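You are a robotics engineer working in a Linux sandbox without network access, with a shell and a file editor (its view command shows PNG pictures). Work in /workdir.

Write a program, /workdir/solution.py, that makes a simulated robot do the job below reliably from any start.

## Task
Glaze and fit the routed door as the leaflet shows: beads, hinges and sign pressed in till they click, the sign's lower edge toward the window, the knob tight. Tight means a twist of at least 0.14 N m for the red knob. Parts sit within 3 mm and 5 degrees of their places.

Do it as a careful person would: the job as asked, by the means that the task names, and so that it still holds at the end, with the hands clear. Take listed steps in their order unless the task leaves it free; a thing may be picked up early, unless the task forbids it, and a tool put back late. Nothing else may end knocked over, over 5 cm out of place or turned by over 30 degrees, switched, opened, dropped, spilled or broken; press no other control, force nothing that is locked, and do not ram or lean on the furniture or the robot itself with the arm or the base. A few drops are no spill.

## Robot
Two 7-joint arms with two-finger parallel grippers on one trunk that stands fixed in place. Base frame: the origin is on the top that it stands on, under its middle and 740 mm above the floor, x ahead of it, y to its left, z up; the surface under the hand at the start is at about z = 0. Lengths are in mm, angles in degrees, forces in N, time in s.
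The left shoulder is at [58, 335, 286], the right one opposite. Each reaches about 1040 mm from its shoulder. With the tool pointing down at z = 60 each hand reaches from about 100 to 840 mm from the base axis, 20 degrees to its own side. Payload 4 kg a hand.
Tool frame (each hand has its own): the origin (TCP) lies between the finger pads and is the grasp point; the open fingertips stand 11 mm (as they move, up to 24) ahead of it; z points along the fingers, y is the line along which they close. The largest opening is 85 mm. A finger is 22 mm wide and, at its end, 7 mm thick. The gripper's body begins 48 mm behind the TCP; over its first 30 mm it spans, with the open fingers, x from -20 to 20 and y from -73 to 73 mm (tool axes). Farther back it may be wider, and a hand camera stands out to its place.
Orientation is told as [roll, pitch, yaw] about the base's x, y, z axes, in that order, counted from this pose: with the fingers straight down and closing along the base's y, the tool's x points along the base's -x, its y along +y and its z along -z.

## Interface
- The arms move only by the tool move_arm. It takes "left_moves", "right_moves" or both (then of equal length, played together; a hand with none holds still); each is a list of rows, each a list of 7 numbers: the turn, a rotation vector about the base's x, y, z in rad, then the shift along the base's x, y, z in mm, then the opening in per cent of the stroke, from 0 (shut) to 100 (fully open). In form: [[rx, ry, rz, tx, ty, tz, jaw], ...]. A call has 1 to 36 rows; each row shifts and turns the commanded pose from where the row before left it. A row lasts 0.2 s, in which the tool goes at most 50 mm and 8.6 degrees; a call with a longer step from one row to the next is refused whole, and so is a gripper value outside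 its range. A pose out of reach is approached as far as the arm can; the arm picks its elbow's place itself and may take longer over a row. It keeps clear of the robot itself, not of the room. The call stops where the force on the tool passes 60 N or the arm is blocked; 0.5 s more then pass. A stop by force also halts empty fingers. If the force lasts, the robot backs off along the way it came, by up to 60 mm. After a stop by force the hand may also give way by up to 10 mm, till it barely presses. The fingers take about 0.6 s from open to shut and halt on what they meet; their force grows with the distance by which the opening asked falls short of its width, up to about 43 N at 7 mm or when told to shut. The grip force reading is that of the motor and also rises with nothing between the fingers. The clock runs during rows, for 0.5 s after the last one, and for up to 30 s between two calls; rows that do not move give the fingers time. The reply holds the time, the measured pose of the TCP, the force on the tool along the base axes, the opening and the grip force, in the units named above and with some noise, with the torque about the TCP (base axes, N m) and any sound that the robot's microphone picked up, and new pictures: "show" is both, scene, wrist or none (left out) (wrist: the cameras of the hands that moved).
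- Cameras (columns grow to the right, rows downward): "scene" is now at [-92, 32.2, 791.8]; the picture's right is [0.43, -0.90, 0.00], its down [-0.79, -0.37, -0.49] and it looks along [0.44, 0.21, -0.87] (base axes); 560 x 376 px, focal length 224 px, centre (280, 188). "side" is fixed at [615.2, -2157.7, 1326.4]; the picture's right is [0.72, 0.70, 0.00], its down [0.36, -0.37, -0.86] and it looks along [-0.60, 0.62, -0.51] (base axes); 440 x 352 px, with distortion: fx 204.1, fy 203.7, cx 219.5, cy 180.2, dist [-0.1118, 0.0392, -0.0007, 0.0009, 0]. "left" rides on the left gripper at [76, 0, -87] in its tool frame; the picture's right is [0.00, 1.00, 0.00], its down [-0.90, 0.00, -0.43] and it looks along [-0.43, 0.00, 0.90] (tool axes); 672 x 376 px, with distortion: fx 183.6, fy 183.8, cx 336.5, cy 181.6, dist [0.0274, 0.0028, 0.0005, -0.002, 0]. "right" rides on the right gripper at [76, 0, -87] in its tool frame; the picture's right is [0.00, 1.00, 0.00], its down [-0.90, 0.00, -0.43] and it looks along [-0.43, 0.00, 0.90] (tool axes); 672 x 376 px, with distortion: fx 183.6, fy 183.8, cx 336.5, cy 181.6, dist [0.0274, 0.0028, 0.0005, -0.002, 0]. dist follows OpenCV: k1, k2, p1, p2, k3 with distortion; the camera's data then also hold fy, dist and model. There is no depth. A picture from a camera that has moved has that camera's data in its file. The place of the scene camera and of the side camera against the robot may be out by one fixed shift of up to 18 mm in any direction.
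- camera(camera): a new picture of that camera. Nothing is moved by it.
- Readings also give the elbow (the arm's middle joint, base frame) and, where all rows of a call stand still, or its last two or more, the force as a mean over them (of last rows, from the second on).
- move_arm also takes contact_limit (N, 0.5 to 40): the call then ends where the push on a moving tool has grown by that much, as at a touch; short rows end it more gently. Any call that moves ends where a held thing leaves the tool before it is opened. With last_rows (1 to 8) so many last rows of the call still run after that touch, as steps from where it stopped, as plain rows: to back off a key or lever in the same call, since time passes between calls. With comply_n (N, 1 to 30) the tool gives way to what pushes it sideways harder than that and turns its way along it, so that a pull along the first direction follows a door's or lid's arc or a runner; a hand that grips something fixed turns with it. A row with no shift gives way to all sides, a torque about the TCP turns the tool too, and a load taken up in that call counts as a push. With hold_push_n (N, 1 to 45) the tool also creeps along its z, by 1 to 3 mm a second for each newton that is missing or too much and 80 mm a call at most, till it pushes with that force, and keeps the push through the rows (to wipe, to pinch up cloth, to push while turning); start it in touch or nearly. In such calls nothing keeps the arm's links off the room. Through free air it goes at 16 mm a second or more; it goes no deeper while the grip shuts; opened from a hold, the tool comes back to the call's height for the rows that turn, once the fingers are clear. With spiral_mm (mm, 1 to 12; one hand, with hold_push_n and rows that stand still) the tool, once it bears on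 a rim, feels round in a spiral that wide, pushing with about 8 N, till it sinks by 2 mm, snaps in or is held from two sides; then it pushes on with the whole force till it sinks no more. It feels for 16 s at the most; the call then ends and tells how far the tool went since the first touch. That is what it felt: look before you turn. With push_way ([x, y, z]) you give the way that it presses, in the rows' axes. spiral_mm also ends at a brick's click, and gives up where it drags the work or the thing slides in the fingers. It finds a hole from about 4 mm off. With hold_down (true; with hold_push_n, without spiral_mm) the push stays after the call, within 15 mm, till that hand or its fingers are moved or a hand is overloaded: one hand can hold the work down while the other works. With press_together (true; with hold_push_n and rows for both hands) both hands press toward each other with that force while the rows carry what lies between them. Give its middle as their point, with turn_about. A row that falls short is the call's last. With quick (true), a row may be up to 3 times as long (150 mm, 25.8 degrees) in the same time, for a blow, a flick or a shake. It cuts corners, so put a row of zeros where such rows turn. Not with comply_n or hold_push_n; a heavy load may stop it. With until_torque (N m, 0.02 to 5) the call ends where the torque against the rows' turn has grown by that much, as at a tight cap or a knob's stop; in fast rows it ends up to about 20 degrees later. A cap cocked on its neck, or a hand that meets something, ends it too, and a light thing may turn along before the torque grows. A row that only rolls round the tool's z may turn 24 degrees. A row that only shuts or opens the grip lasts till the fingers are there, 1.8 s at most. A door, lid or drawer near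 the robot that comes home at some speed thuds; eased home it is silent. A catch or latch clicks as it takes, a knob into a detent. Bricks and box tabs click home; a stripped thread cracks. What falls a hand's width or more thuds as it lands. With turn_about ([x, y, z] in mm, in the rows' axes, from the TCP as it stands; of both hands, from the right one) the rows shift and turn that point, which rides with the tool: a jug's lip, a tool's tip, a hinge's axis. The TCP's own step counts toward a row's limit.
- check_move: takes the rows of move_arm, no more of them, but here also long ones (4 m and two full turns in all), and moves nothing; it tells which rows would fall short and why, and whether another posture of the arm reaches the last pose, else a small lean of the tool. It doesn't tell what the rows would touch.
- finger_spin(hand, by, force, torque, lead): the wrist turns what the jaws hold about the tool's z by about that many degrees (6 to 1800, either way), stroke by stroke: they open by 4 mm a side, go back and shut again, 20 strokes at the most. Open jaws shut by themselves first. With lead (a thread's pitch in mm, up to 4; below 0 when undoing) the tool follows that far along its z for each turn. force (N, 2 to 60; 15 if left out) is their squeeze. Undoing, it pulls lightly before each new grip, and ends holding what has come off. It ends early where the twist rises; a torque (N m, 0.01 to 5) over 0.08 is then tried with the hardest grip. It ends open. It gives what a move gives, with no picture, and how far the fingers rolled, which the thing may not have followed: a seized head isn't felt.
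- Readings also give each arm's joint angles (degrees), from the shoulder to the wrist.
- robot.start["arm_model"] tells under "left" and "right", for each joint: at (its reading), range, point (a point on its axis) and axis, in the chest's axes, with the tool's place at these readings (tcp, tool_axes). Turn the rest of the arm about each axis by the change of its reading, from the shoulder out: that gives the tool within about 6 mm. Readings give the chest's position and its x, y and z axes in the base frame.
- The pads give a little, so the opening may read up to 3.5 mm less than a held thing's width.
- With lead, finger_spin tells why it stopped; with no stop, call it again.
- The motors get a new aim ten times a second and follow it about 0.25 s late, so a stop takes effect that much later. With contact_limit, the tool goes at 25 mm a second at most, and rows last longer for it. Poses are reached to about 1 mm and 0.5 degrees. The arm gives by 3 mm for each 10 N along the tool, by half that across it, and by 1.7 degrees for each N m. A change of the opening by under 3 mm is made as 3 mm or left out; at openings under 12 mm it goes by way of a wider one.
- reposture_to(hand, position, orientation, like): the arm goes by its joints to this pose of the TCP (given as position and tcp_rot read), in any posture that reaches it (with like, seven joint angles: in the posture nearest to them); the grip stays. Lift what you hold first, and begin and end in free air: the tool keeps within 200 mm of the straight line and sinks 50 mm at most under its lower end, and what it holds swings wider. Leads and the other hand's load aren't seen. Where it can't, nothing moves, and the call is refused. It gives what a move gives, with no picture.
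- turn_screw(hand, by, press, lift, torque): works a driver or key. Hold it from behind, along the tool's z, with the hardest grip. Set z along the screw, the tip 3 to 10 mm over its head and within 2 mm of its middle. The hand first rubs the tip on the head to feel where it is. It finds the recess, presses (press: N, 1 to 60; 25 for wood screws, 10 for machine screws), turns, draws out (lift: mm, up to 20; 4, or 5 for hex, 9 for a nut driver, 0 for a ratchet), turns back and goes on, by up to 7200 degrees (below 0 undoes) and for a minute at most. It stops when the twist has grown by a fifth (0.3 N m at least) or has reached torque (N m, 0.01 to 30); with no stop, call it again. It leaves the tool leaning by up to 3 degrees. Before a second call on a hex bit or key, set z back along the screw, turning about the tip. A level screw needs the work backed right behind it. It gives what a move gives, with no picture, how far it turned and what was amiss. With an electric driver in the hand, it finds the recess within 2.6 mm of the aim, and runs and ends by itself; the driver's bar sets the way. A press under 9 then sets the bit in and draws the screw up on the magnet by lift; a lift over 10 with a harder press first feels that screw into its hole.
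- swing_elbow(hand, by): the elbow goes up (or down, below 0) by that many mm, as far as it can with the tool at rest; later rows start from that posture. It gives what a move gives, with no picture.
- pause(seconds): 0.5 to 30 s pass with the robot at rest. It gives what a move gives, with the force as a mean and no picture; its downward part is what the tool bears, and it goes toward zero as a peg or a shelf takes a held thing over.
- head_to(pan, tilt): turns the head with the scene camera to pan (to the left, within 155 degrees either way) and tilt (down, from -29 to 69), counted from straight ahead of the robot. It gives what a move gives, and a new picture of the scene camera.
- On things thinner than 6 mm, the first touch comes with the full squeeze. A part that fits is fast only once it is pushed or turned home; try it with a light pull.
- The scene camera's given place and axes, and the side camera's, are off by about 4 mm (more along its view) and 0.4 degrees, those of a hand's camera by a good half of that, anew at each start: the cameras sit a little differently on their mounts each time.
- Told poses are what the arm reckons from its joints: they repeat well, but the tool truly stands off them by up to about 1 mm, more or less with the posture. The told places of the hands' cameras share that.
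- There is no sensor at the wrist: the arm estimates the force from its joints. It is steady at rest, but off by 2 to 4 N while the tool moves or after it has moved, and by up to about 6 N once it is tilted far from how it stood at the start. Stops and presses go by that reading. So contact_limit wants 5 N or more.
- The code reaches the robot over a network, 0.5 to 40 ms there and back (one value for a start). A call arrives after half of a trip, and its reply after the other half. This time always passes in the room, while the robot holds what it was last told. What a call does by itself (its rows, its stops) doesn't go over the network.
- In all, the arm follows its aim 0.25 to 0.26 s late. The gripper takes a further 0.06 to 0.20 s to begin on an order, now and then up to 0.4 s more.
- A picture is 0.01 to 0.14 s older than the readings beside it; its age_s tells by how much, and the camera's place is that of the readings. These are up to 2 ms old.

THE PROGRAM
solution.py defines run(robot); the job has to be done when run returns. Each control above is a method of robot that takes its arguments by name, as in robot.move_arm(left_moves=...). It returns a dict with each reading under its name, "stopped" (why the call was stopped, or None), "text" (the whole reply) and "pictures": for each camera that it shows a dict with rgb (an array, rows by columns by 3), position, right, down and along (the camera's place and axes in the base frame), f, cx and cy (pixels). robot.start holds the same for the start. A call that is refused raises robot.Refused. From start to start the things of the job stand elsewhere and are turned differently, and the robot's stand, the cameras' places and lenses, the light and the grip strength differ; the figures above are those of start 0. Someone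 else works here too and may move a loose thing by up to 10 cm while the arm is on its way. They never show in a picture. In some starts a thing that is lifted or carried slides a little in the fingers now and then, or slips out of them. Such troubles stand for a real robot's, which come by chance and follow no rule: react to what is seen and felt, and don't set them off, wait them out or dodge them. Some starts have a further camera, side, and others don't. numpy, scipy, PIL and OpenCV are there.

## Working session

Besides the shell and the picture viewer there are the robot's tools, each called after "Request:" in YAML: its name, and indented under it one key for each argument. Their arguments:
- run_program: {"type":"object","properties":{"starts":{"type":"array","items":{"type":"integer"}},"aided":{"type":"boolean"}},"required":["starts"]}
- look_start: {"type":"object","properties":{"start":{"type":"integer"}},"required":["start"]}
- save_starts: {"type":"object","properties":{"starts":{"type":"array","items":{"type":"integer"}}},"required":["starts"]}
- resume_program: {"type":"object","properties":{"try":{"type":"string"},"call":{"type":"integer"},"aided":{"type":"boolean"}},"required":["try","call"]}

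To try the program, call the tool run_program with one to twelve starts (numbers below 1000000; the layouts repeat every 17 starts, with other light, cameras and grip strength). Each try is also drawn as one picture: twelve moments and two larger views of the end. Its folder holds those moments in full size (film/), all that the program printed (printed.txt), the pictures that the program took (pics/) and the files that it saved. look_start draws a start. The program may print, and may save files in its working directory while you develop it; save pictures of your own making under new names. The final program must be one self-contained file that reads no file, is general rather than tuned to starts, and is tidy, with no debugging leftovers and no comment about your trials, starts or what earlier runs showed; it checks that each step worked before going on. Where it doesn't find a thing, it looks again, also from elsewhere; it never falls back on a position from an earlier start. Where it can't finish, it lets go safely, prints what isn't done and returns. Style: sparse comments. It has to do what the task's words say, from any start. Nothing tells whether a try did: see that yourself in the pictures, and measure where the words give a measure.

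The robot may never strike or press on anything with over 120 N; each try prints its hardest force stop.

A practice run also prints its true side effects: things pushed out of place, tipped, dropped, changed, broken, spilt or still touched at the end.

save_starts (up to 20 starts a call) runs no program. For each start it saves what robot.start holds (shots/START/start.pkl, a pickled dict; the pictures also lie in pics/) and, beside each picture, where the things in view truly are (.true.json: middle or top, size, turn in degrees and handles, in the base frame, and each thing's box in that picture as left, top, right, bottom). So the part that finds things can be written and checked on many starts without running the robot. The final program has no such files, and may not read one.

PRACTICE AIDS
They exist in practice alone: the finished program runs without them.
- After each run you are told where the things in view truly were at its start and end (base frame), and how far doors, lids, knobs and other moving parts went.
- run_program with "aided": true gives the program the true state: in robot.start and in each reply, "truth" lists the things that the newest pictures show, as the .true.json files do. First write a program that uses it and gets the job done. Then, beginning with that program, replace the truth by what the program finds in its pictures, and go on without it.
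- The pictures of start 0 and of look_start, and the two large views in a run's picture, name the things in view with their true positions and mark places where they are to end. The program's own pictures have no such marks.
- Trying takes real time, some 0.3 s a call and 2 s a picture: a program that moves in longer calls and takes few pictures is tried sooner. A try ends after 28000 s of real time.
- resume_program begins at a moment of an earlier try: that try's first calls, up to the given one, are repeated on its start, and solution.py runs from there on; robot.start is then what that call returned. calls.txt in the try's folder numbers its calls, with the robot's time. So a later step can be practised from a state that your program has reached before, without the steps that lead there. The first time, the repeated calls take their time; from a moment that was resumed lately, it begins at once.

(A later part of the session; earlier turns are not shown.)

```bash
cd /workdir; cat src/f_job.py
```

```text
# ---------------------------------------------------------------- the job

APPROACHES = [(0, 0, -1)] + [(turn('z', way) @ turn('y', tilt))[:3, 2] * -1
                             for tilt in (14, 28) for way in range(0, 360, 45)]
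CLOSE_SPOTS = ((-5, -90), (-5, 90), (80, 0))
NUDGES = ((0, 0), (0.9, 0.5), (-0.9, -0.5), (1.8, -0.5), (-1.8, 0.5))
STRIDE = 120


def clearance(load, twin, grip):
    """The gap between the hand that holds a load and the one that comes to take it."""
    taker = load.pose @ twin @ grip.tool
    return min(shape(load.grip.width + 12).gap(shape(grip.width + 16), taker) for shape in (gripper, fingers))


class Job:
    def __init__(self, robot):
        self.hands = left, right = Hand(robot, 'left'), Hand(robot, 'right')
        left.other, right.other = right, left
        self.room, self.views, self.lead, self.seating_costs = None, [], None, {}

    # ------------------------------------------------------------ getting about

    def travel(self, hand, goal):
        """Take the hand over everything to the goal, and a load as low as can be."""
        hand.unwind()
        other = hand.other
        others = other.solids(other.pose)

        def route(level, bow):
            A, B = hand.above(hand.pose, level), hand.above(goal, level)
            return [A] + [hand.above(T, level) for T in hand.sweep(A, B, -bow * self.room.door[:3, 0])] + [goal]

        def risk(level, bow):
            path = route(level, bow)
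            worst = max(0, 45 - min(map(hand.slack, path))) / 3
            for T in path[1:-1]:
                solids = hand.solids(T)
                worst = max(worst, self.room.risk(solids))
                if worst == np.inf or (np.linalg.norm(T[:3, 3] - other.pose[:3, 3]) < 350 and min(
                        a.gap(b, inv(A) @ B) for a, A in solids for b, B in others) < 12):
                    return np.inf
            return worst

        levels = (58, 80, 105, 150, 220, 290)[1 if not hand.load else 0 if hand.load.sure else 3:]
        options = [(level / 12 + abs(bow) / 25, level, bow) for level in levels for bow in (0, 70, 140, -90)]
        for _, level, bow in itertools.islice(ranked(options, risk), 4):
            path = route(level, bow)
            if hand.can_follow(path):
                hand.parked = False
                return hand.journey(path)
        raise NoWay(f'the {hand.side} hand found no way')

    def park(self, hand, busy):
        """Take the hand aside, away from a point where the other is to work."""
        def crowding(T):
            return max(0, 330 - np.linalg.norm((T[:3, 3] - busy)[:2])) / 6

        side, options = np.sign(hand.shoulder[1]), []
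        for way, twist, z in itertools.product(range(-75, 80, 15), range(60, 301, 30), (190, 300)):
            place = hand.shoulder + spread(turn('z', side * way)[:3, 0] + (0, 0, z + WRIST - hand.shoulder[2]))
            T = tool_pose((*place[:2], z), side * way - twist)
            options.append((abs(way - 60) / 8 + abs(twist - hand.wound()) / 60 - z / 100 + crowding(T), T))
        for _, T in itertools.islice(ranked(options, lambda T: self.room.risk(hand.solids(T))), 6):
            if hand.parked and crowding(T) > crowding(hand.pose) - 5:
                return
            with contextlib.suppress(NoWay):
                self.travel(hand, T)
                hand.parked = True
                return
        raise NoWay(f'the {hand.side} hand found no place to wait')

    def send(self, hand, goal):
        if not hand.other.parked or np.linalg.norm((hand.other.pose - goal)[:2, 3]) < 260:
            self.park(hand.other, goal[:3, 3])
        self.travel(hand, goal)

    # ------------------------------------------------------------ looking

    def look(self, hand):
        view = hand.picture()
        view.hide(gripper(round(hand.other.opening)), hand.other.pose, 3)
        if self.room:
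            self.mark(view)
        return view

    def mark(self, view):
        for T in self.room.leaflets:
            view.hide(LEAFLET, T, 4)
        for kind, place in self.room.parts:
            view.hide(kind.shape, self.room.door @ place, 2)
        off_door = ~grown(view.drawn(DOOR, self.room.door), 2)
        view.masks['brass'] = filled(view.masks['brass'] | (view.masks['gleam'] & off_door))

    def outlooks(self, point, spots, distance, hands, shun):
        """Hands and poses whose camera stands at these spots over the point, the best first."""
        options = []
        for hand, approach, yaw, scale in itertools.product(hands, APPROACHES, range(0, 360, 20), (1, 0.65)):
            base = tool_pose(point, yaw, approach)
            poses = [base @ shift(*(np.array([scale * x, scale * y, -distance]) - CAMERA)) for x, y in spots]
            cost = (lean(base) / 5 + 14 * (1 - scale) + abs(hand.winding(poses[0]) - hand.wound()) / 120
                    + np.linalg.norm((point - hand.shoulder)[:2]) / 120 + hand.parked + sum(map(hand.strain, poses))
                    + np.ptp([hand.winding(T) for T in poses]) / 60
                    + sum(max(0, 90 - apart(base, T)[1]) / 4 for T in shun))
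            options.append((cost, hand, poses))
        return ranked(options, lambda hand, poses: sum(self.room.risk(hand.solids(T)) for T in poses))

    def inspect(self, point, spots=CLOSE_SPOTS, distance=205, hands=None, shun=()):
        for _, hand, poses in itertools.islice(self.outlooks(point, spots, distance, hands or self.hands, shun), 10):
            try:
                views = []
                for T in poses:
                    self.send(hand, T)
                    views.append(self.look(hand))
                self.views += views
                return views
            except NoWay:
                pass
        raise NoWay('found no place to look from')

    def begin(self):
        """Find the door and the furniture, and fit each hand's camera to the door."""
        door = None
        for yaw in (0, 70, -70, 180):
            for hand in self.hands:
                high = placed(hand.pose, (*hand.pose[:2, 3], 340))
                arm = spread(hand.arm(tool_pose((min(high[0, 3], 300), *high[1:3, 3]), yaw)))
                goal = tool_pose(hand.shoulder + arm - (0, 0, WRIST), yaw)
                if hand.can_follow(path := [high] + hand.sweep(high, goal)):
                    hand.journey(path)
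                self.views.append(self.look(hand))
            if (door := find_door(self.views)) is not None:
                break
        else:
            raise Trouble('the door was not found')
        self.room = Room(door, self.views, [hand.shoulder for hand in self.hands])
        for view in self.views:
            self.mark(view)
        for hand in self.hands[::-1]:
            self.calibrate(hand)
        self.room.relief = Relief(self.room.chart, self.views, self.views, self.room.known())

    def calibrate(self, hand):
        views = []
        for spots in (((20, -100), (20, 100)), ((-10, 40),), ((40, -40),), ((20, -100), (20, 100))):
            views += self.inspect(apply(self.room.door, (0, 0, FACE)), spots, 185, [hand], [v.tool for v in views[1:]])
            if len(views) >= 4:
                door, misfit = fitted(door_edges, self.room.door, views, firmness((5, 5, 0.05), (0.01, 0.01, 3)),
                                      (8, 4, 2, 1.5, 1.5), calibrate=hand)
                if misfit < 0.5:
                    self.room.door = door
                    return
        raise Trouble(f'the {hand.side} camera could not be fitted to the door')

    def forget(self, kind, T):
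        """Blank a place in the pictures so far: what they show there is no longer true."""
        for view in self.views:
            view.hide(kind.shape, T, 5)

    def locate(self, kind):
        """Find a loose part; gives its pose and the close views of it."""
        chart = Chart(self.room.door, *WORK_AREA, 3.5)
        sweeps = [(x, y) for y in (0, -330, 380) for x in (-180, 120)]
        for sweep in range(2 * len(sweeps)):
            found = chart.matches(self.views, kind.colour, (9, 22, 34), kind.pattern, kind.yaws, 0.3, 30)
            found.sort(key=lambda f: apart(f[1], self.room.door)[0] / 4000 - f[0])
            spots = [T for score, T in found[:2] if score > 0.55 - 0.04 * sweep]
            if self.lead is not None:
                spots, self.lead = [shift(*self.lead[:2], 12)], None
            for spot in spots:
                try:
                    part, views = self.examine(kind, spot[:3, 3])
                except NoWay:
                    part = None
                if part is not None:
                    return part, views
                for view in self.views:
                    view.masks[kind.colour][grown(view.drawn(kind.shape, spot), 3)] = 0
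            if not spots or sweep % 2:
                self.views = self.views[-8:]
                point = apply(self.room.door, (*sweeps[sweep % len(sweeps)], 0))
                self.inspect(point, ((30, 0),), 380)
        raise Trouble(f'no {kind.name} was found')

    def examine(self, kind, point):
        views = self.inspect(point)
        part = recognised(kind, views, point)
        if part is not None and np.linalg.norm((part[:3, 3] - point)[:2]) > 45:
            views = self.inspect(point := apply(part, kind.middle))
            part = recognised(kind, views, point)
        return part, views

    def recheck(self, hand):
        """Look at the load, which may have slid in the fingers; gives the view without it."""
        view = self.look(hand)
        kind, grip, pose, _ = hand.load
        held = view.tool @ pose
        seen = refitted(kind, held, [view], firmness((0.02, 0.02, 4), 0.02, inv(pose)), (8, 5, 3, 2, 1.5))
        before, after = likeness(kind, held, [view]), likeness(kind, seen, [view])
        trace('in hand', view.no, (inv(view.tool) @ seen)[:3, 3] - pose[:3, 3], 'like', before, after)
        if kind not in BEADS and after > before + 0.03 and apart(held, seen)[0] < 9:
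            held = seen
        hand.load = Load(kind, grip, inv(view.tool) @ held)
        if likeness(kind, held, [view]) < (0.72 if kind in BEADS else 0.5):
            hand.load = hand.load._replace(sure=False)
            raise Trouble(f'the {kind.name} has shifted in the fingers')
        if kind is SIGN:
            trace('legibility', legibility(held, [view]), legibility(held @ turn('z', 180), [view]))
        if kind is SIGN and legibility(held @ turn('z', 180), [view]) > max(0, legibility(held, [view])) + 0.15:
            hand.load = Load(kind, grip, hand.load.pose @ turn('z', 180))
            raise Trouble('the sign was the wrong way round')
        view.hide(kind.shape, held, 3)
        return view

    def refit_door(self, view):
        door, misfit = fitted(door_edges, self.room.door, [view], firmness((2, 2, 0.3), (0.03, 0.03, 1)), (3, 2, 1.5))
        trace('door', offset_deg(inv(self.room.door) @ door)[[0, 1, 5]], misfit)
        if misfit < 0.5:
            self.room.door = shift(*door[:2, 3]) @ turn('z', heading(door[:2, 0]))

    # ------------------------------------------------------------ planning

    def cost(self, hand, T, opening, relief=None):
        """What speaks against the hand's closing or opening at this pose, and coming to it from above."""
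        cost = hand.strain(T) + (hand.strain(backed(T, 45)) + hand.strain(raised(T, 60))) / 2
        if cost < np.inf:
            cost += self.room.squeeze(opening, T)
        if cost < np.inf:
            cost += self.room.risk([(gripper(opening), T)], relief)
        return cost

    def seatings(self, hand, load, target):
        """Ways for the hand to bring its load straight to the target."""
        options = []
        for twin in load.kind.twins * load.grip.fits:
            T = self.room.door @ target @ inv(load.pose @ twin)
            if lean(T) < 32:
                options.append((0, T, functools.partial(self.seat, hand, twin, target)))
        return ((cost, act) for cost, _, act in ranked(options, lambda T, _: self.cost(hand, T, load.grip.width + 8)))

    def meetings(self, giver, held, taker, taken):
        """Poses of a part in the air at which both hands can hold it, given their tools' poses in its frame."""
        down, across = unit(held[:3, 2] + taken[:3, 2]), unit(held[:3, 2] - taken[:3, 2])
        frame = np.eye(4)
        frame[:3, :3] = [across, np.cross(-down, across), -down]
        facing = heading(taker.shoulder - giver.shoulder)
        options = []
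        for x, y, yaw in itertools.product((300, 230, 370), (0, -70, 70, 140), (0, -25, 25, -50, 50)):
            X = shift(x, y, 95) @ turn('z', facing + yaw) @ frame
            options.append((giver.strain(X @ held) + taker.strain(X @ taken) + taker.strain(backed(X @ taken, 60))
                            + abs(yaw) / 25 + abs(y) / 70 + abs(x - 300) / 70, X))
        return ranked(options, lambda X: self.room.risk([(gripper(30), X @ T) for T in (held, taken, backed(taken, 60))]))

    def handovers(self, giver, load, target):
        """Ways to pass the load to the other hand, in a grip that serves better."""
        taker, kind, held = giver.other, load.kind, inv(load.pose)
        options = []
        for twin, grip in itertools.product(kind.twins * (kind in (*BEADS, SIGN)), kind.grips):
            taken = twin @ grip.tool
            if (abs(held[0, 3] - taken[0, 3]) > 30 and 25 < angle(held[:3, 2], taken[:3, 2]) < 115
                    and (grip.fits or lean(held) - lean(grip.tool) > 45)):
                options.append((12 + grip.cost + 40 * (not grip.fits), twin, grip))

        def extra(twin, grip):
            if (gap := clearance(load, twin, grip)) < 6:
                return np.inf
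            if (key := (taker, id(grip))) not in self.seating_costs:
                self.seating_costs[key] = least(self.seatings(taker, Load(kind, grip, inv(grip.tool)), target))
            return max(0, 14 - gap) / 2 + min(self.seating_costs[key], 30)

        passes = list(itertools.islice(ranked(options, extra), 4))
        meetings = [(cost + more, X, twin, grip) for cost, twin, grip in passes
                    for more, X in itertools.islice(self.meetings(giver, held, taker, twin @ grip.tool), 2)]
        for cost, *how in sorted(meetings, key=lambda meeting: meeting[0]):
            yield cost, functools.partial(self.hand_over, giver, *how)

    def set_downs(self, hand, load):
        """Ways to lay the load on the door's bare end, as upright as can be."""
        kind, options = load.kind, []
        y, room = (-72, 60) if kind is PANE else (-123, 28)
        for (n, rest), twin, x, yaw in itertools.product(enumerate(kind.rests), kind.twins, (0, -30), FULL_TURN):
            spot = kind.resting(shift(x, y) @ turn('z', yaw) @ rest @ shift(*-kind.middle), FACE)
            corners = apply(spot, kind.body.corners)
            T = self.room.door @ spot @ inv(load.pose @ twin)
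            if np.abs(corners[:, 1] - y).max() < room and corners[:, 0].min() > -100 and lean(T) < 50:
                options.append((40 + 20 * n + (lean(T) / 15) ** 2, T))
        for cost, T in ranked(options, lambda T: self.cost(hand, raised(T, 1), load.grip.width + 10)):
            yield cost, functools.partial(self.set_down, hand, T)

    def ways_on(self, hand, load, target):
        if load.sure:
            yield from self.seatings(hand, load, target)
            yield from self.handovers(hand, load, target)
        yield from self.set_downs(hand, load)

    def picks(self, kind, part, views, target):
        """Hands and grips to take the part with, judged also by what has to follow."""
        relief = Relief(Chart(shift(*part[:2, 3]), (-180, 180), (-180, 180), 2.5), views, self.views,
                        self.room.known() + [(kind.body, part)])
        options, onward = [], {}
        for hand in self.hands:
            grips = []
            for twin, grip in itertools.product(kind.twins, kind.grips):
                if lean(T := part @ twin @ grip.tool) < 50:
                    grips.append((grip.cost + 12 * (not grip.fits) + (lean(T) / 18) ** 2 + hand.parked
                                  + abs(hand.winding(T) - hand.wound()) / 200, hand, part @ twin, grip))
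            options += itertools.islice(ranked(grips, lambda hand, part, grip: self.cost(
                hand, part @ grip.tool, min(grip.width + 14, STROKE), relief)), 20)

        def extra(hand, _, grip):
            if (key := (hand, id(grip))) not in onward:
                onward[key] = least(self.ways_on(hand, Load(kind, grip, inv(grip.tool)), target))
            return onward[key] - 12 * (not grip.fits)

        return ranked(options, extra)

    # ------------------------------------------------------------ handling

    def fetch(self, kind, part, views, target):
        for cost, hand, part, grip in itertools.islice(self.picks(kind, part, views, target), 8):
            trace('pick', hand.side, 'cost', cost, 'lean', lean(part @ grip.tool), 'offset', grip.offset, 'fits', grip.fits)
            hand.prepare(grip.width + 14)
            with contextlib.suppress(NoWay):
                self.send(hand, backed(part @ grip.tool, 45))
                self.forget(kind, part)
                self.lead = part[:3, 3]
                self.grasp(hand, kind, part, grip, [self.look(hand)], firmness((2, 2, 0.2), (0.2, 0.2, 2), inv(part)))
                return hand
        raise Trouble(f'the {kind.name} could not be reached')

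    def grasp(self, hand, kind, part, grip, views, tie):
        """From just before the part: look, go in gently and shut the fingers."""
        seen = refitted(kind, part, views, tie)
        trace('pregrasp', views[-1].no, offset_deg(inv(part @ grip.tool) @ seen @ grip.tool), 'like', likeness(kind, part, views), likeness(kind, seen, views))
        if likeness(kind, part, views) < 0.5 or likeness(kind, seen, views) < 0.68:
            raise Trouble(f'the {kind.name} has moved')
        goal = seen @ grip.tool
        hand.follow([backed(goal, 32)])
        hand.feel(goal)
        off = (inv(hand.pose) @ goal)[:3, 3]
        if np.linalg.norm(off) > 2.5:
            hand.back_off()
            raise Trouble(f'a finger met something beside the {kind.name}')
        hand.open_to(0)
        trace('shut', hand.opening, 'off', off)
        if not -4.5 < hand.opening - grip.width < 2.5:
            hand.open_to(max(hand.opening + 6, grip.width + 14))
            hand.back_off()
            raise Trouble(f'the grip on the {kind.name} failed')
        hand.load = Load(kind, grip, shift(off[0], 0, off[2]) @ inv(grip.tool))

    def hand_over(self, giver, X, twin, grip):
        taker, kind = giver.other, giver.load.kind
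        trace('handover', X[:3, 3], 'offset', grip.offset, 'pitch', lean(grip.tool))
        self.send(giver, X @ inv(giver.load.pose))
        taker.prepare(grip.width + 16)
        self.travel(taker, backed(X @ twin @ grip.tool, 60) @ shift(x=-45))
        views = [self.look(taker), self.look(giver)]
        tie = firmness((3, 0.5, 4), (0.2, 5, 0.3), inv(giver.load.pose))
        pads = shift(z=tip_reach(giver.load.grip.width) - 4)
        swings = [giver.pose @ pads @ turn('y', swing) @ inv(pads) @ giver.load.pose for swing in range(-72, 73, 8)]
        swings = sorted(swings, key=lambda T: -likeness(kind, T, views))[:3]
        part = max((refitted(kind, T, views, tie, (8, 5, 3, 2)) for T in swings), key=lambda T: likeness(kind, T, views))
        trace('swung', views[0].no, offset_deg(inv(giver.pose @ pads) @ part @ inv(giver.load.pose) @ pads), 'like', [round(likeness(kind, part, [v]), 2) for v in views])
        giver.load = giver.load._replace(pose=inv(giver.pose) @ part, sure=likeness(kind, part, views) > 0.7)
        if not giver.load.sure or clearance(giver.load, twin, grip) < 3 or taker.strain(part @ twin @ grip.tool) > 20:
            raise Trouble(f'the {kind.name} has swung in the fingers')
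        taker.follow([backed(part @ twin @ grip.tool, 45)])
        try:
            self.grasp(taker, kind, part @ twin, grip, [views[0], self.look(taker)],
                       firmness((2, 0.5, 2), (0.2, 2, 0.3), inv(part @ twin) @ giver.pose))
        except Trouble:
            giver.load = giver.load and giver.load._replace(sure=False)
            taker.back_off(30)
            raise
        giver.release(12)
        giver.back_off(60)

    def set_down(self, hand, T):
        trace('set down')
        self.send(hand, raised(T, 20 if hand.load.sure else 90))
        hand.feel(raised(T, -8))
        self.lead = (hand.pose @ hand.load.pose)[:3, 3]
        hand.release(10)
        hand.back_off()

    def seat(self, hand, twin, target):
        """Put the load into its place and make it fast."""
        kind = hand.load.kind
        lift = kind.rim + 9 - kind.foot(target)

        def holding(offset):
            return self.room.door @ target @ offset @ inv(hand.load.pose @ twin)

        self.send(hand, holding(shift(z=lift)))
        self.lead, hand.clicked = (self.room.door @ target)[:3, 3], False
        if not (self.lead_in if kind in BEADS else self.drop_in)(hand, holding, lift):
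            hand.load = hand.load._replace(sure=False)
            raise Trouble(f'the {kind.name} did not go in')
        trace('  end', offset_deg(inv(self.room.door @ target) @ hand.pose @ hand.load.pose @ twin))
        hand.release()
        hand.back_off()
        return hand.clicked or self.secure(kind, target)

    def drop_in(self, hand, holding, lift):
        """Let the load straight down, and feel round for its place where it catches on the rim."""
        kind = hand.load.kind

        def height():
            trace('  at', offset_deg(inv(holding(LEVEL)) @ hand.pose), hand.stopped[:40])
            return (hand.pose - holding(LEVEL))[2, 3]

        def driven(slack, *forces):
            return hand.clicked or height() < kind.proud + slack and (not kind.snaps or hand.press(*forces))

        for n, (x, y) in enumerate(NUDGES):
            self.refit_door(self.recheck(hand))
            slack = 3.5 + n * kind.snaps
            hand.feel(holding(shift(x, y, lift)), holding(shift(x, y, -9)))
            if driven(slack, 28):
                return True
            hand.grope()
            if driven(slack, 28, 40) or height() < 1:
                return True
            hand.follow([holding(shift(x, y, lift))])
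        return False

    def lead_in(self, hand, holding, lift):
        """Set one end of a bead in and against its wall, lay it level, slide it to the side and press."""
        self.refit_door(self.recheck(hand))
        kind, home = hand.load.kind, holding(LEVEL)
        half, dip = kind.shape.corners[:, 0].max(), 5.5 if kind is LONG_BEAD else 8.5
        along, inward = ((holding(shift(*way)) - home)[:3, 3] for way in np.eye(3)[:2])
        low = lift - 9 - dip

        def slanted(end, z):
            heel = shift(end * half, 0, dip - 8.5)
            slant = turn('y', end * np.degrees((dip + 10) / 2 / half))
            return holding(shift(-5 * end, 2.5, z) @ heel @ slant @ inv(heel))

        end = min((1, -1), key=lambda end: 3 * slanted(end, 0)[2, 3] + min(hand.strain(slanted(end, lift)), 99))
        hand.follow([slanted(end, lift)])
        hand.feel(slanted(end, low))
        trace('  in', end, offset_deg(inv(slanted(end, low)) @ hand.pose), hand.stopped[:40])
        if not hand.feel(shift(*13 * end * along) @ hand.aim, step=1.5):
            return False
        x = (hand.pose - slanted(end, 0))[:3, 3] @ along - 5 * end
        trace('  wall', x, hand.stopped[:40])
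        hand.follow([holding(shift(x + 0.4 * end, 2.5, low))])
        hand.feel(raised(hand.aim, -lift), step=1.5)
        trace('  down', (hand.pose - home)[:3, 3] @ np.c_[along, inward, (0, 0, 1)], hand.stopped[:40])
        if not hand.clicked:
            hand.follow([raised(hand.aim, 0.7)])
            hand.feel(shift(*-6 * inward) @ hand.aim, step=1.0)
            trace('  side', (hand.pose - home)[:3, 3] @ np.c_[along, inward, (0, 0, 1)], hand.stopped[:40])
        hand.press(28)
        return True

    def secure(self, kind, target):
        """Drive home a part that lies in its place, and feel whether it is down."""
        place = self.room.door @ target
        if kind is KNOB:
            self.tighten(place)
        options = [(grip.cost + 3 * hand.parked + abs(hand.winding(T) - hand.wound()) / 100, hand, T)
                   for hand, twin, grip in itertools.product(self.hands, kind.twins, kind.touches)
                   if lean(T := place @ twin @ grip.tool) < 30]
        for _, hand, T in itertools.islice(ranked(options, lambda hand, T: self.cost(hand, T, 0)), 6):
            with contextlib.suppress(NoWay):
                self.send(hand, raised(T, 45))
                hand.open_to(0)
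                hand.clicked = False
                hand.follow([raised(T, 20)])
                hand.feel(raised(T, -4))
                trace('touch', hand.pose[2, 3] - T[2, 3])
                if kind.snaps and hand.stopped and hand.pose[2, 3] - T[2, 3] < kind.proud + 1:
                    hand.press(30, 40)
                height = hand.pose[2, 3] - T[2, 3]
                trace('secure', kind.name, height, hand.clicked)
                hand.back_off()
                return hand.clicked if kind.snaps else abs(height) < 2
        raise Trouble(f'the fitted {kind.name} could not be reached')

    def tighten(self, place):
        grip, options = KNOB.grips[0], []
        opening = grip.width + 12
        for hand, yaw in itertools.product(self.hands, range(0, 360, 15)):
            stroke = [raised(place, 1) @ turn('z', yaw - STRIDE * t) @ grip.tool for t in np.linspace(0, 1, 5)]
            if hand.winding(stroke[0]) < hand.winding(stroke[-1]):
                options.append((3 * hand.parked + abs(hand.winding(stroke[0]) - hand.wound()) / 100, hand, stroke))
        strokes = ranked(options, lambda hand, stroke: sum(self.cost(hand, T, opening) for T in stroke))
        for _, hand, (start, *_) in itertools.islice(strokes, 6):
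            hand.prepare(opening)
            with contextlib.suppress(NoWay):
                self.send(hand, backed(start, 30))
                hand.feel(start)
                for _ in range(3600 // STRIDE):
                    rolled = hand.finger_spin(STRIDE)
                    trace('spin', rolled, hand.stopped, offset_deg(inv(start) @ hand.pose), hand.joints[6])
                    if hand.stopped:
                        break
                    hand.follow(hand.sweep(hand.pose, start))
                tight = 'torque asked' in hand.stopped
                hand.open_to(opening)
                hand.back_off()
                if tight:
                    return
                break
        raise Trouble('the knob could not be tightened')

    def take_a_way(self, ways):
        for _, act in itertools.islice(ways, 10):
            with contextlib.suppress(NoWay):
                return act()
        raise NoWay('found no way on with the part in hand')

    def advance(self, kind, target):
        """Take the next step with a part; True when it is fitted."""
        for hand in self.hands:
            if hand.load:
                return self.take_a_way(self.ways_on(hand, hand.load, target))
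        part, views = self.locate(kind)
        trace('found', kind.name, part[:3, 3], offset_deg(part)[3:], 'like', likeness(kind, part, views), [v.no for v in views], grain(part, views) if kind in BEADS else '')
        if in_place := kind.lies_at(part, self.room.door @ target):
            self.lead = part[:3, 3]
            if (done := self.secure(kind, target)) or kind is KNOB:
                return done
            if kind in BEADS:
                part = self.room.door @ target @ ROLLS[3]    # it catches only the right way up
        hand = self.fetch(kind, part, views, target)
        if in_place and kind.snaps and hand.feel(raised(hand.aim, 8), step=1.0):
            hand.release()
            hand.back_off()
            return True
        self.lead = None
        return False

    def fit(self, kind, target):
        self.lead, self.seating_costs, troubles = None, {}, 0
        for _ in range(20):
            try:
                if self.advance(kind, target):
                    return self.room.parts.append((kind, target))
            except Trouble as trouble:
                trace('TROUBLE', trouble)
                if isinstance(trouble, Slipped):
                    self.lead = trouble.place
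                if (troubles := troubles + 1) > 7:
                    raise
        raise Trouble(f'the {kind.name} would not stay in its place')

    def finish(self):
        """Lay down whatever is still held, and take the hands away."""
        for hand in self.hands:
            with contextlib.suppress(Trouble):
                if hand.load:
                    self.take_a_way(self.set_downs(hand, hand.load))
            with contextlib.suppress(Trouble):
                if hand.load:
                    hand.feel(placed(hand.pose, (*hand.pose[:2, 3], 0)))
                    hand.release()
                    hand.back_off()
        for hand in self.hands * bool(self.room):
            with contextlib.suppress(Trouble):
                self.park(hand, self.room.door[:3, 3])


def run(robot):
    job = Job(robot)
    todo = [(kind, target) for kind, targets in STEPS for target in targets]
    try:
        job.begin()
        while todo:
            job.fit(*todo[0])
            del todo[0]
    except (Trouble, robot.Refused) as trouble:
        print(f'Stopped: {trouble}. Not done: {", ".join(kind.name for kind, _ in todo)}.')
    with contextlib.suppress(robot.Refused):
        job.finish()
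```

```bash
cd /workdir; cat src/d_motion.py src/e_room.py
```

```text
# ---------------------------------------------------------------- moving

class Trouble(Exception):
    """A step did not go as planned."""


class NoWay(Trouble):
    """A move was found impossible before it began."""


class Slipped(Trouble):
    """A held part is gone."""

    def __init__(self, hand):
        super().__init__(f'the {hand.load.kind.name} slipped out of the {hand.side} hand')
        self.place = hand.pose[:3, 3]


def tool_pose(position, yaw, approach=(0, 0, -1)):
    return shift(*position) @ leaning(-np.asarray(approach, float)) @ turn('z', yaw) @ DOWN


def yaw_of(T):
    return heading((inv(leaning(-T[:3, 2])) @ T @ DOWN)[:2, 0])


def raised(T, height):
    return shift(z=height) @ T


def backed(T, distance):
    return T @ shift(z=-distance)


def lean(T):
    return angle(T[:3, 2], (0, 0, -1))


def spread(arm, slack=60.0, length=280.0):
    """The way from shoulder to wrist, lengthened level till the arm isn't cramped."""
    radius = np.sqrt(max(length ** 2 - arm[2] ** 2, (FOREARM + slack) ** 2 - (UPPER_ARM - arm[2]) ** 2, 130 ** 2))
    return np.r_[arm[:2] * max(1, radius / max(np.hypot(*arm[:2]), 1)), arm[2]]


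Load = collections.namedtuple('Load', 'kind grip pose sure', defaults=(True,))


class Hand:
    def __init__(self, robot, side):
        self.robot, self.side, self.other = robot, side, None
        start = robot.start
        point = np.array(start['arm_model'][side]['point'][:2], float)
        self.shoulder = np.r_[point[0, :2], point[1, 2]] + start['chest position']
        self.mount, self.gains = np.eye(4), None
        self.jaw, self.load, self.stopped = 100.0, None, ''
        self.clicked = self.parked = False
        self.snags = []
        self.read(start)
        self.aim = self.pose

    def read(self, reply):
        def reading(name):
            return np.array(reply[f'{self.side}_{name}'], float)
        self.pose = shift(*reading('position'))
        self.pose[:3, :3] = Rotation.from_euler('xyz', reading('tcp_rot'), degrees=True).as_matrix() @ DOWN[:3, :3]
        self.opening, self.joints, self.elbow = float(reading('grip_width')), reading('joint angles'), reading('elbow')

    def note(self, reply, rows=None):
        self.read(reply)
        self.other.read(reply)
        self.stopped = reply.get('stopped') or ''
        self.clicked |= any(sound in str(reply.get('heard')) for sound in ('snap', 'click'))
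        self.track(rows)
        for hand in (self, self.other):
            if hand.load and (hand.opening < hand.load.grip.width - 6 or hand is self and 'left the' in self.stopped):
                slip, hand.load = Slipped(hand), None
                raise slip
        return reply

    def track(self, rows):
        """Keep up with the commanded pose, round which the measured one scatters."""
        if rows is None:
            self.aim = self.pose
        elif (steps := np.array(rows)[:, :6]).any():
            for step in steps:
                self.aim = placed(spin(step[:3]) @ self.aim, self.aim[:3, 3] + step[3:])
            if self.stopped:
                way = unit(steps[-1, 3:])
                self.aim = shift(*way * (way @ (self.pose - self.aim)[:3, 3])) @ self.aim
            off, twist = apart(self.aim, self.pose)
            self.aim = nudged(self.aim, (0.3 if off < 2 and twist < 1 else 1) * offset_of(inv(self.aim) @ self.pose))

    def call(self, rows, **options):
        reply = self.robot.move_arm(**{f'{self.side}_moves': rows}, **options)
        return self.note(reply, None if 'hold_push_n' in options else rows)

    def rows(self, poses, mm=45.0, degrees=8.0):
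        rows = []
        for A, B in zip([self.aim] + poses, poses):
            step = np.r_[rotvec(B @ inv(A)), B[:3, 3] - A[:3, 3]]
            n = int(max(np.linalg.norm(step[3:]) / mm, np.degrees(np.linalg.norm(step[:3])) / degrees)) + 1
            rows += [[*map(float, step / n), self.jaw]] * n
        return rows

    def still(self, count):
        return [[0.0] * 6 + [self.jaw]] * count

    def swivel(self):
        """How far the elbow has swung aside from its highest place."""
        along, out = unit(self.arm(self.pose)), self.elbow - self.shoulder
        aside = unit(np.cross(along, (0, 0, 1)))
        return abs(heading((out @ np.cross(aside, along), out @ aside)))

    def go_on(self, goal):
        if self.stopped:
            self.snags.append(goal)
            raise Trouble(f'the {self.side} hand was stopped: {self.stopped}')

    def follow(self, poses):
        for _ in range(2):
            rows = self.rows(poses) + self.still(1)
            for i in range(0, len(rows), 36):
                self.call(rows[i:i + 36])
                self.go_on(poses[-1])
            off, twist = apart(self.pose, poses[-1])
            if off < 4 and twist < 2:
                return
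            if off > 15 or twist > 6:
                break
            poses = poses[-1:]
        self.snags.append(poses[-1])
        raise Trouble(f'the {self.side} hand fell short by {off:.0f} mm and {twist:.0f} degrees')

    def hop(self, T):
        """Go by the joints, into the arm's usual posture."""
        orientation = Rotation.from_matrix((T @ DOWN)[:3, :3]).as_euler('xyz', degrees=True)
        try:
            self.note(self.robot.reposture_to(hand=self.side, position=T[:3, 3].tolist(),
                                              orientation=orientation.tolist(), like=self.posture(T).tolist()))
        except self.robot.Refused:
            trace('   hop refused', self.side, T[:3, 3])
            raise NoWay(f'the {self.side} arm found no way') from None
        self.go_on(T)
        self.aim = T

    def journey(self, poses):
        """Go a long way through free air; by rows alone the elbow would sag and a leaning wrist flip over."""
        if max(map(lean, poses)) > 20 or np.abs(self.joints - self.posture(self.pose)).max() > 120:
            self.follow(poses[:1])
            for T in poses[-2:0:-4][::-1]:
                self.hop(T)
            return self.follow(poses[-1:])
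        for stretch in np.array_split(poses, len(poses) // 9 + 1):
            self.follow(list(stretch))
            if self.swivel() > 15:
                trace('   swivel', self.side, self.swivel(), self.joints.round())
                self.note(self.robot.swing_elbow(hand=self.side, by=300), self.still(1))

    def feel(self, *poses, step=3.0):
        """Go gently through the poses; tells whether something was touched."""
        rows = self.rows(list(poses), step, 1.0)
        for i in range(0, len(rows), 36):
            self.call(rows[i:i + 36], contact_limit=6)
            if self.stopped:
                return True
        return False

    def press(self, *forces):
        """Push down, ever harder; tells whether something clicked."""
        for force in forces:
            if not self.clicked:
                self.call(self.rows([raised(self.aim, -force)], 1.5), contact_limit=force)
        return self.clicked

    def grope(self):
        """Feel round for the hole under the load."""
        self.call(self.still(3), hold_push_n=10, spiral_mm=3, push_way=[0, 0, -1])

    def finger_spin(self, degrees):
        reply = self.robot.finger_spin(hand=self.side, by=degrees, force=15, torque=0.22, lead=np.sign(degrees) * PITCH)
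        return self.note(reply)['fingers rolled']

    def prepare(self, opening):
        """Set the opening for the moves to come."""
        self.jaw = float(np.clip(100 * opening / STROKE, 0, 100))

    def open_to(self, opening):
        self.prepare(opening)
        self.call(self.still(3))

    def release(self, margin=8):
        width, self.load = self.load.grip.width, None
        self.open_to(width + margin)

    def back_off(self, distance=45):
        self.follow([backed(self.aim, distance)])

    def solids(self, T):
        held = [(self.load.kind.body, T @ self.load.pose)] if self.load else []
        return [(gripper(self.load.grip.width if self.load else round(self.jaw * STROKE / 100)), T)] + held

    def above(self, T, level):
        """The pose, raised till nothing of the hand or its load is under the level."""
        return raised(T, max(0, level - min(apply(S, shape.corners)[:, 2].min() for shape, S in self.solids(T))))

    def picture(self):
        reply = self.call(self.still(1), show='wrist')
        return View(self, reply['pictures'][self.side], self.pose, self.opening)

    def arm(self, T):
        """From the shoulder to the wrist."""
        return T[:3, 3] - WRIST * T[:3, 2] - self.shoulder

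    def slack(self, T):
        """How far the wrist is from where the upper arm would have to lean backward."""
        return np.linalg.norm(self.arm(T) - (0, 0, UPPER_ARM)) - FOREARM

    def posture(self, T):
        """The joint angles that reach a pose with the elbow at its highest."""
        arm, side = self.arm(T), np.sign(self.shoulder[1])
        bend = np.arccos(np.clip((arm @ arm - UPPER_ARM ** 2 - FOREARM ** 2) / (2 * UPPER_ARM * FOREARM), -1, 1))
        pitch = angle(unit(arm), (0, 0, 1)) - heading((UPPER_ARM + FOREARM * np.cos(bend), FOREARM * np.sin(bend)))
        wrist = (turn('z', heading(arm)) @ turn('y', pitch + np.degrees(bend))).T @ T
        return np.array([-side * heading(arm), pitch, 0, np.degrees(bend), side * heading(wrist[:2, 2]),
                         angle(wrist[:3, 2], (0, 0, 1)), side * heading((wrist[2, 0], -wrist[2, 1]))])

    def winding(self, T):
        """The wrist's turn against the arm's plane; its stops lie near 0 and 360."""
        return (heading(self.arm(T)) - yaw_of(T)) % 360

    def strain(self, T):
        """Zero for an easy pose, inf for one out of reach."""
        arm = self.arm(T)
        length, slack, twist = np.linalg.norm(arm), self.slack(T), abs(self.winding(T) - 180)
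        if not 252 < length < 724 or twist > 168 or slack < 15 or np.hypot(*arm[:2]) < 130:
            return np.inf
        roll, bend, turned = np.abs(self.posture(T)[4:])
        if roll > 160 or bend > 112 or turned > 168:
            return np.inf
        excess = np.array([(290 - length) / 25, (length - 670) / 35, (60 - slack) / 20, (max(twist, turned) - 125) / 25,
                           (18 - bend) / 8, (5 - bend * np.cos(np.radians(roll))) / 8])
        return (excess.clip(0) ** 2).sum() + sum(15 for snag in self.snags if np.linalg.norm((snag - T)[:3, 3]) < 70)

    def sweep(self, A, B, bow=(0, 0, 0)):
        """Poses from A to B, bowed aside, that keep clear of the shoulder and of the wrist's stops."""
        winding = self.wound()
        n = int(max(np.linalg.norm(B[:3, 3] - A[:3, 3]) / 42, abs(self.winding(B) - winding) / 7,
                    apart(A, B)[1] / 7)) + 1
        slack = min(60, self.slack(A), self.slack(B))
        length = min(280, np.linalg.norm(self.arm(A)), np.linalg.norm(self.arm(B)))
        poses = []
        for t in np.arange(1, n) / n:
            approach = unit(A[:3, 2] * (1 - t) + B[:3, 2] * t)
            arm = spread(self.arm(A) * (1 - t) + self.arm(B) * t + np.sin(np.pi * t) * np.asarray(bow), slack, length)
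            yaw = heading(arm) - winding * (1 - t) - self.winding(B) * t
            poses.append(tool_pose(self.shoulder + arm + WRIST * approach, yaw, approach))
        return poses + [B]

    def wound(self):
        """The present winding, which may lie a little past 0 or 360."""
        by_joint = 180 + np.sign(self.shoulder[1]) * (self.joints[6] + self.joints[4] * np.cos(np.radians(self.joints[5])))
        return by_joint + (self.winding(self.pose) - by_joint + 180) % 360 - 180

    def unwind(self):
        if excess := self.wound() - np.clip(self.wound(), 10, 350):
            self.follow([self.aim @ turn('z', -excess - 10 * np.sign(excess))])

    def can_follow(self, poses):
        poses = poses[:-1][::len(poses) // 34 + 1] + poses[-1:]
        try:
            reply = self.robot.check_move(**{f'{self.side}_moves': self.rows(poses, 4000, 360)})
        except self.robot.Refused:
            return False
        self.checked = reply['text']
        return 'every row is in reach' in reply['text'] or 'at its end' in reply['text'] and max(map(lean, poses + [self.pose])) > 20


# ---------------------------------------------------------------- the room

def find_door(views):
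    pattern = [(-100, 100, -150, 150, 1.4), (-46, 46, -83, 83, -0.8), (-128, -108, -110, 110, -0.15),
               (108, 128, -110, 110, -0.15), (-60, 60, 158, 178, -0.15), (-60, 60, -178, -158, -0.15)]
    chart = Chart(np.eye(4), (-200, 950), (-950, 950), 5)
    for _, T in chart.matches(views, 'pale', [FACE], pattern, range(0, 180, 4), 0.4, 150):
        options = [fitted(door_edges, shift(z=-FACE) @ T @ turn('z', flip), views,
                          firmness((10, 10, 0.05), (0.01, 0.01, 5)), (6, 4, 3, 2)) for flip in (0, 180)]
        door, misfit = max(options, key=lambda option: hole_contrast(views, option[0]))
        if misfit < 1.2 and hole_contrast(views, door) > 0.08:
            return door
    return None


def hole_contrast(views, door):
    """How much darker the face is where the hinges' holes should be."""
    spots = np.array(HOLES)[:, None] + np.vstack([lathe((2, 0), sides=4), lathe((11, 0), sides=4)])
    contrasts = [0.0]
    for view in views:
        uv = view.pixels(apply(door, spots))
        light = sample(view.rgb, uv).mean(-1)[view.sees(uv).all(1)]
        contrasts += list(1 - light[:, :4].min(1) / np.maximum(np.median(light[:, 4:], axis=1), 1))
    return np.median(contrasts)


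class Relief:
    """How high things may stand on the bench, judged by their outlines in the views."""

    LEVELS = (3, 9, 16, 24, 34, 46, 60, 76, 95)

    def __init__(self, chart, fresh, views, known):
        self.chart, self.tops = chart, np.zeros(chart.grid.shape[:2], np.float32)
        standing = np.ones(self.tops.shape, bool)
        for shape, T in known:
            footprint = ConvexHull(apply(inv(chart.frame) @ T, shape.corners)[:, :2]).equations
            standing &= (chart.grid[..., :2] @ footprint[:, :2].T + footprint[:, 2]).max(-1) > 4
        for low, high in zip(self.LEVELS, self.LEVELS[1:]):
            standing &= chart.evidence(fresh if low < 30 else views, 'thing', low)[0] > 0.97
            self.tops[standing] = high
        self.tops = cv2.dilate(self.tops, np.ones((3, 3), np.uint8))

    def depth(self, points):
        """How deep the points reach into those things."""
        cells = (apply(inv(self.chart.frame), points) - self.chart.grid[0, 0])[:, 1::-1] / self.chart.cell
        return np.clip((sample(self.tops, cells, cv2.INTER_NEAREST) - points[:, 2]).max(), 0, 15)


class Room:
    """The door with its fitted parts, and what else the hands have to keep clear of."""

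    def __init__(self, door, views, shoulders):
        self.door, self.parts = door, []
        self.chart = Chart(door, (-450, 560), (-1150, 900), 5)
        feet = [lathe((55, 0), (55, 340)) + (x, y, 0) for x, y, _ in shoulders]
        self.robot = Shape(MAST + feet, step=100)
        self.leaflets = self.find_leaflets(views)
        self.walls = self.find_walls(views)
        self.relief = None

    def find_leaflets(self, views):
        pattern = [(3, 30, -210, 210, 1), (-30, -3, -210, 210, -1), (3, 25, 225, 265, -0.2), (3, 25, -265, -225, -0.2)]
        leaflets = []
        spots = self.chart.matches(views, 'white', [0], pattern, range(-39, 40, 3), 0.4, 350)
        for _, T in sorted(spots, key=lambda spot: spot[1][:3, 3] @ self.door[:3, 0]):
            face = apply(T, [(x, y, 2 * x) for x in range(10, 100, 10) for y in range(-190, 200, 20)])
            if sum(view.shows('white', uv := view.pixels(face))[view.sees(uv)].sum() for view in views) > 50:
                leaflets.append(T)
                for view in views:
                    view.hide(LEAFLET, T, 6)
        return leaflets

    def find_walls(self, views):
        """Outward normals and distances of the walls that stand square to the door."""
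        wall, seen = self.chart.evidence(views, 'wall', 0)
        places = self.chart.grid[..., :2]
        seen &= places[..., 0] > -100
        walls = []
        for axis, sign in ((0, 1), (1, 1), (1, -1)):
            way = sign * np.take(places[..., axis], 0, 1 - axis)[::sign]
            count = seen.sum(1 - axis)[::sign]
            share = (wall * seen).sum(1 - axis)[::sign] / np.maximum(count, 1)
            solid = np.convolve((share > 0.6) & (count > 8), np.ones(14))[13:] == 14
            for distance in way[solid & (way > 200)][:1]:
                normal = sign * self.door[:3, axis]
                walls.append((normal, distance - 8 + normal @ self.door[:3, 3]))
                seen &= sign * places[..., axis] < distance
        return walls

    def known(self):
        return [(DOOR, self.door)] + [(LEAFLET, T) for T in self.leaflets]

    def risk(self, solids, relief=None):
        """The cost of being near the furniture or in things on the bench; inf for a touch."""
        cloud = np.vstack([apply(T, shape.cloud) for shape, T in solids])
        sills = np.where(cloud[:, 2] > 280, 65, 0)
        gap = min([self.robot.distance(cloud).min()]
                  + [LEAFLET.distance(apply(inv(T), cloud)).min() for T in self.leaflets]
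                  + [(distance - cloud @ normal - sills).min() for normal, distance in self.walls])
        relief = relief or self.relief
        return np.inf if gap < 8 else max(0, 30 - gap) ** 2 / 60 + (2 * relief.depth(cloud) if relief else 0)

    def squeeze(self, opening, T):
        """The cost of the gripper's being near the bench, the door or the fitted parts; inf for a touch."""
        hand = gripper(opening)
        gap = min([apply(T, hand.corners)[:, 2].min(), hand.gap(DOOR, inv(T) @ self.door)]
                  + [hand.gap(kind.body, inv(T) @ self.door @ place) + 0.5 for kind, place in self.parts
                     if np.linalg.norm(apply(self.door, place[:3, 3]) - T[:3, 3]) < 170])
        return np.inf if gap < 0.5 else 3 * max(0, 1.9 - gap)
```

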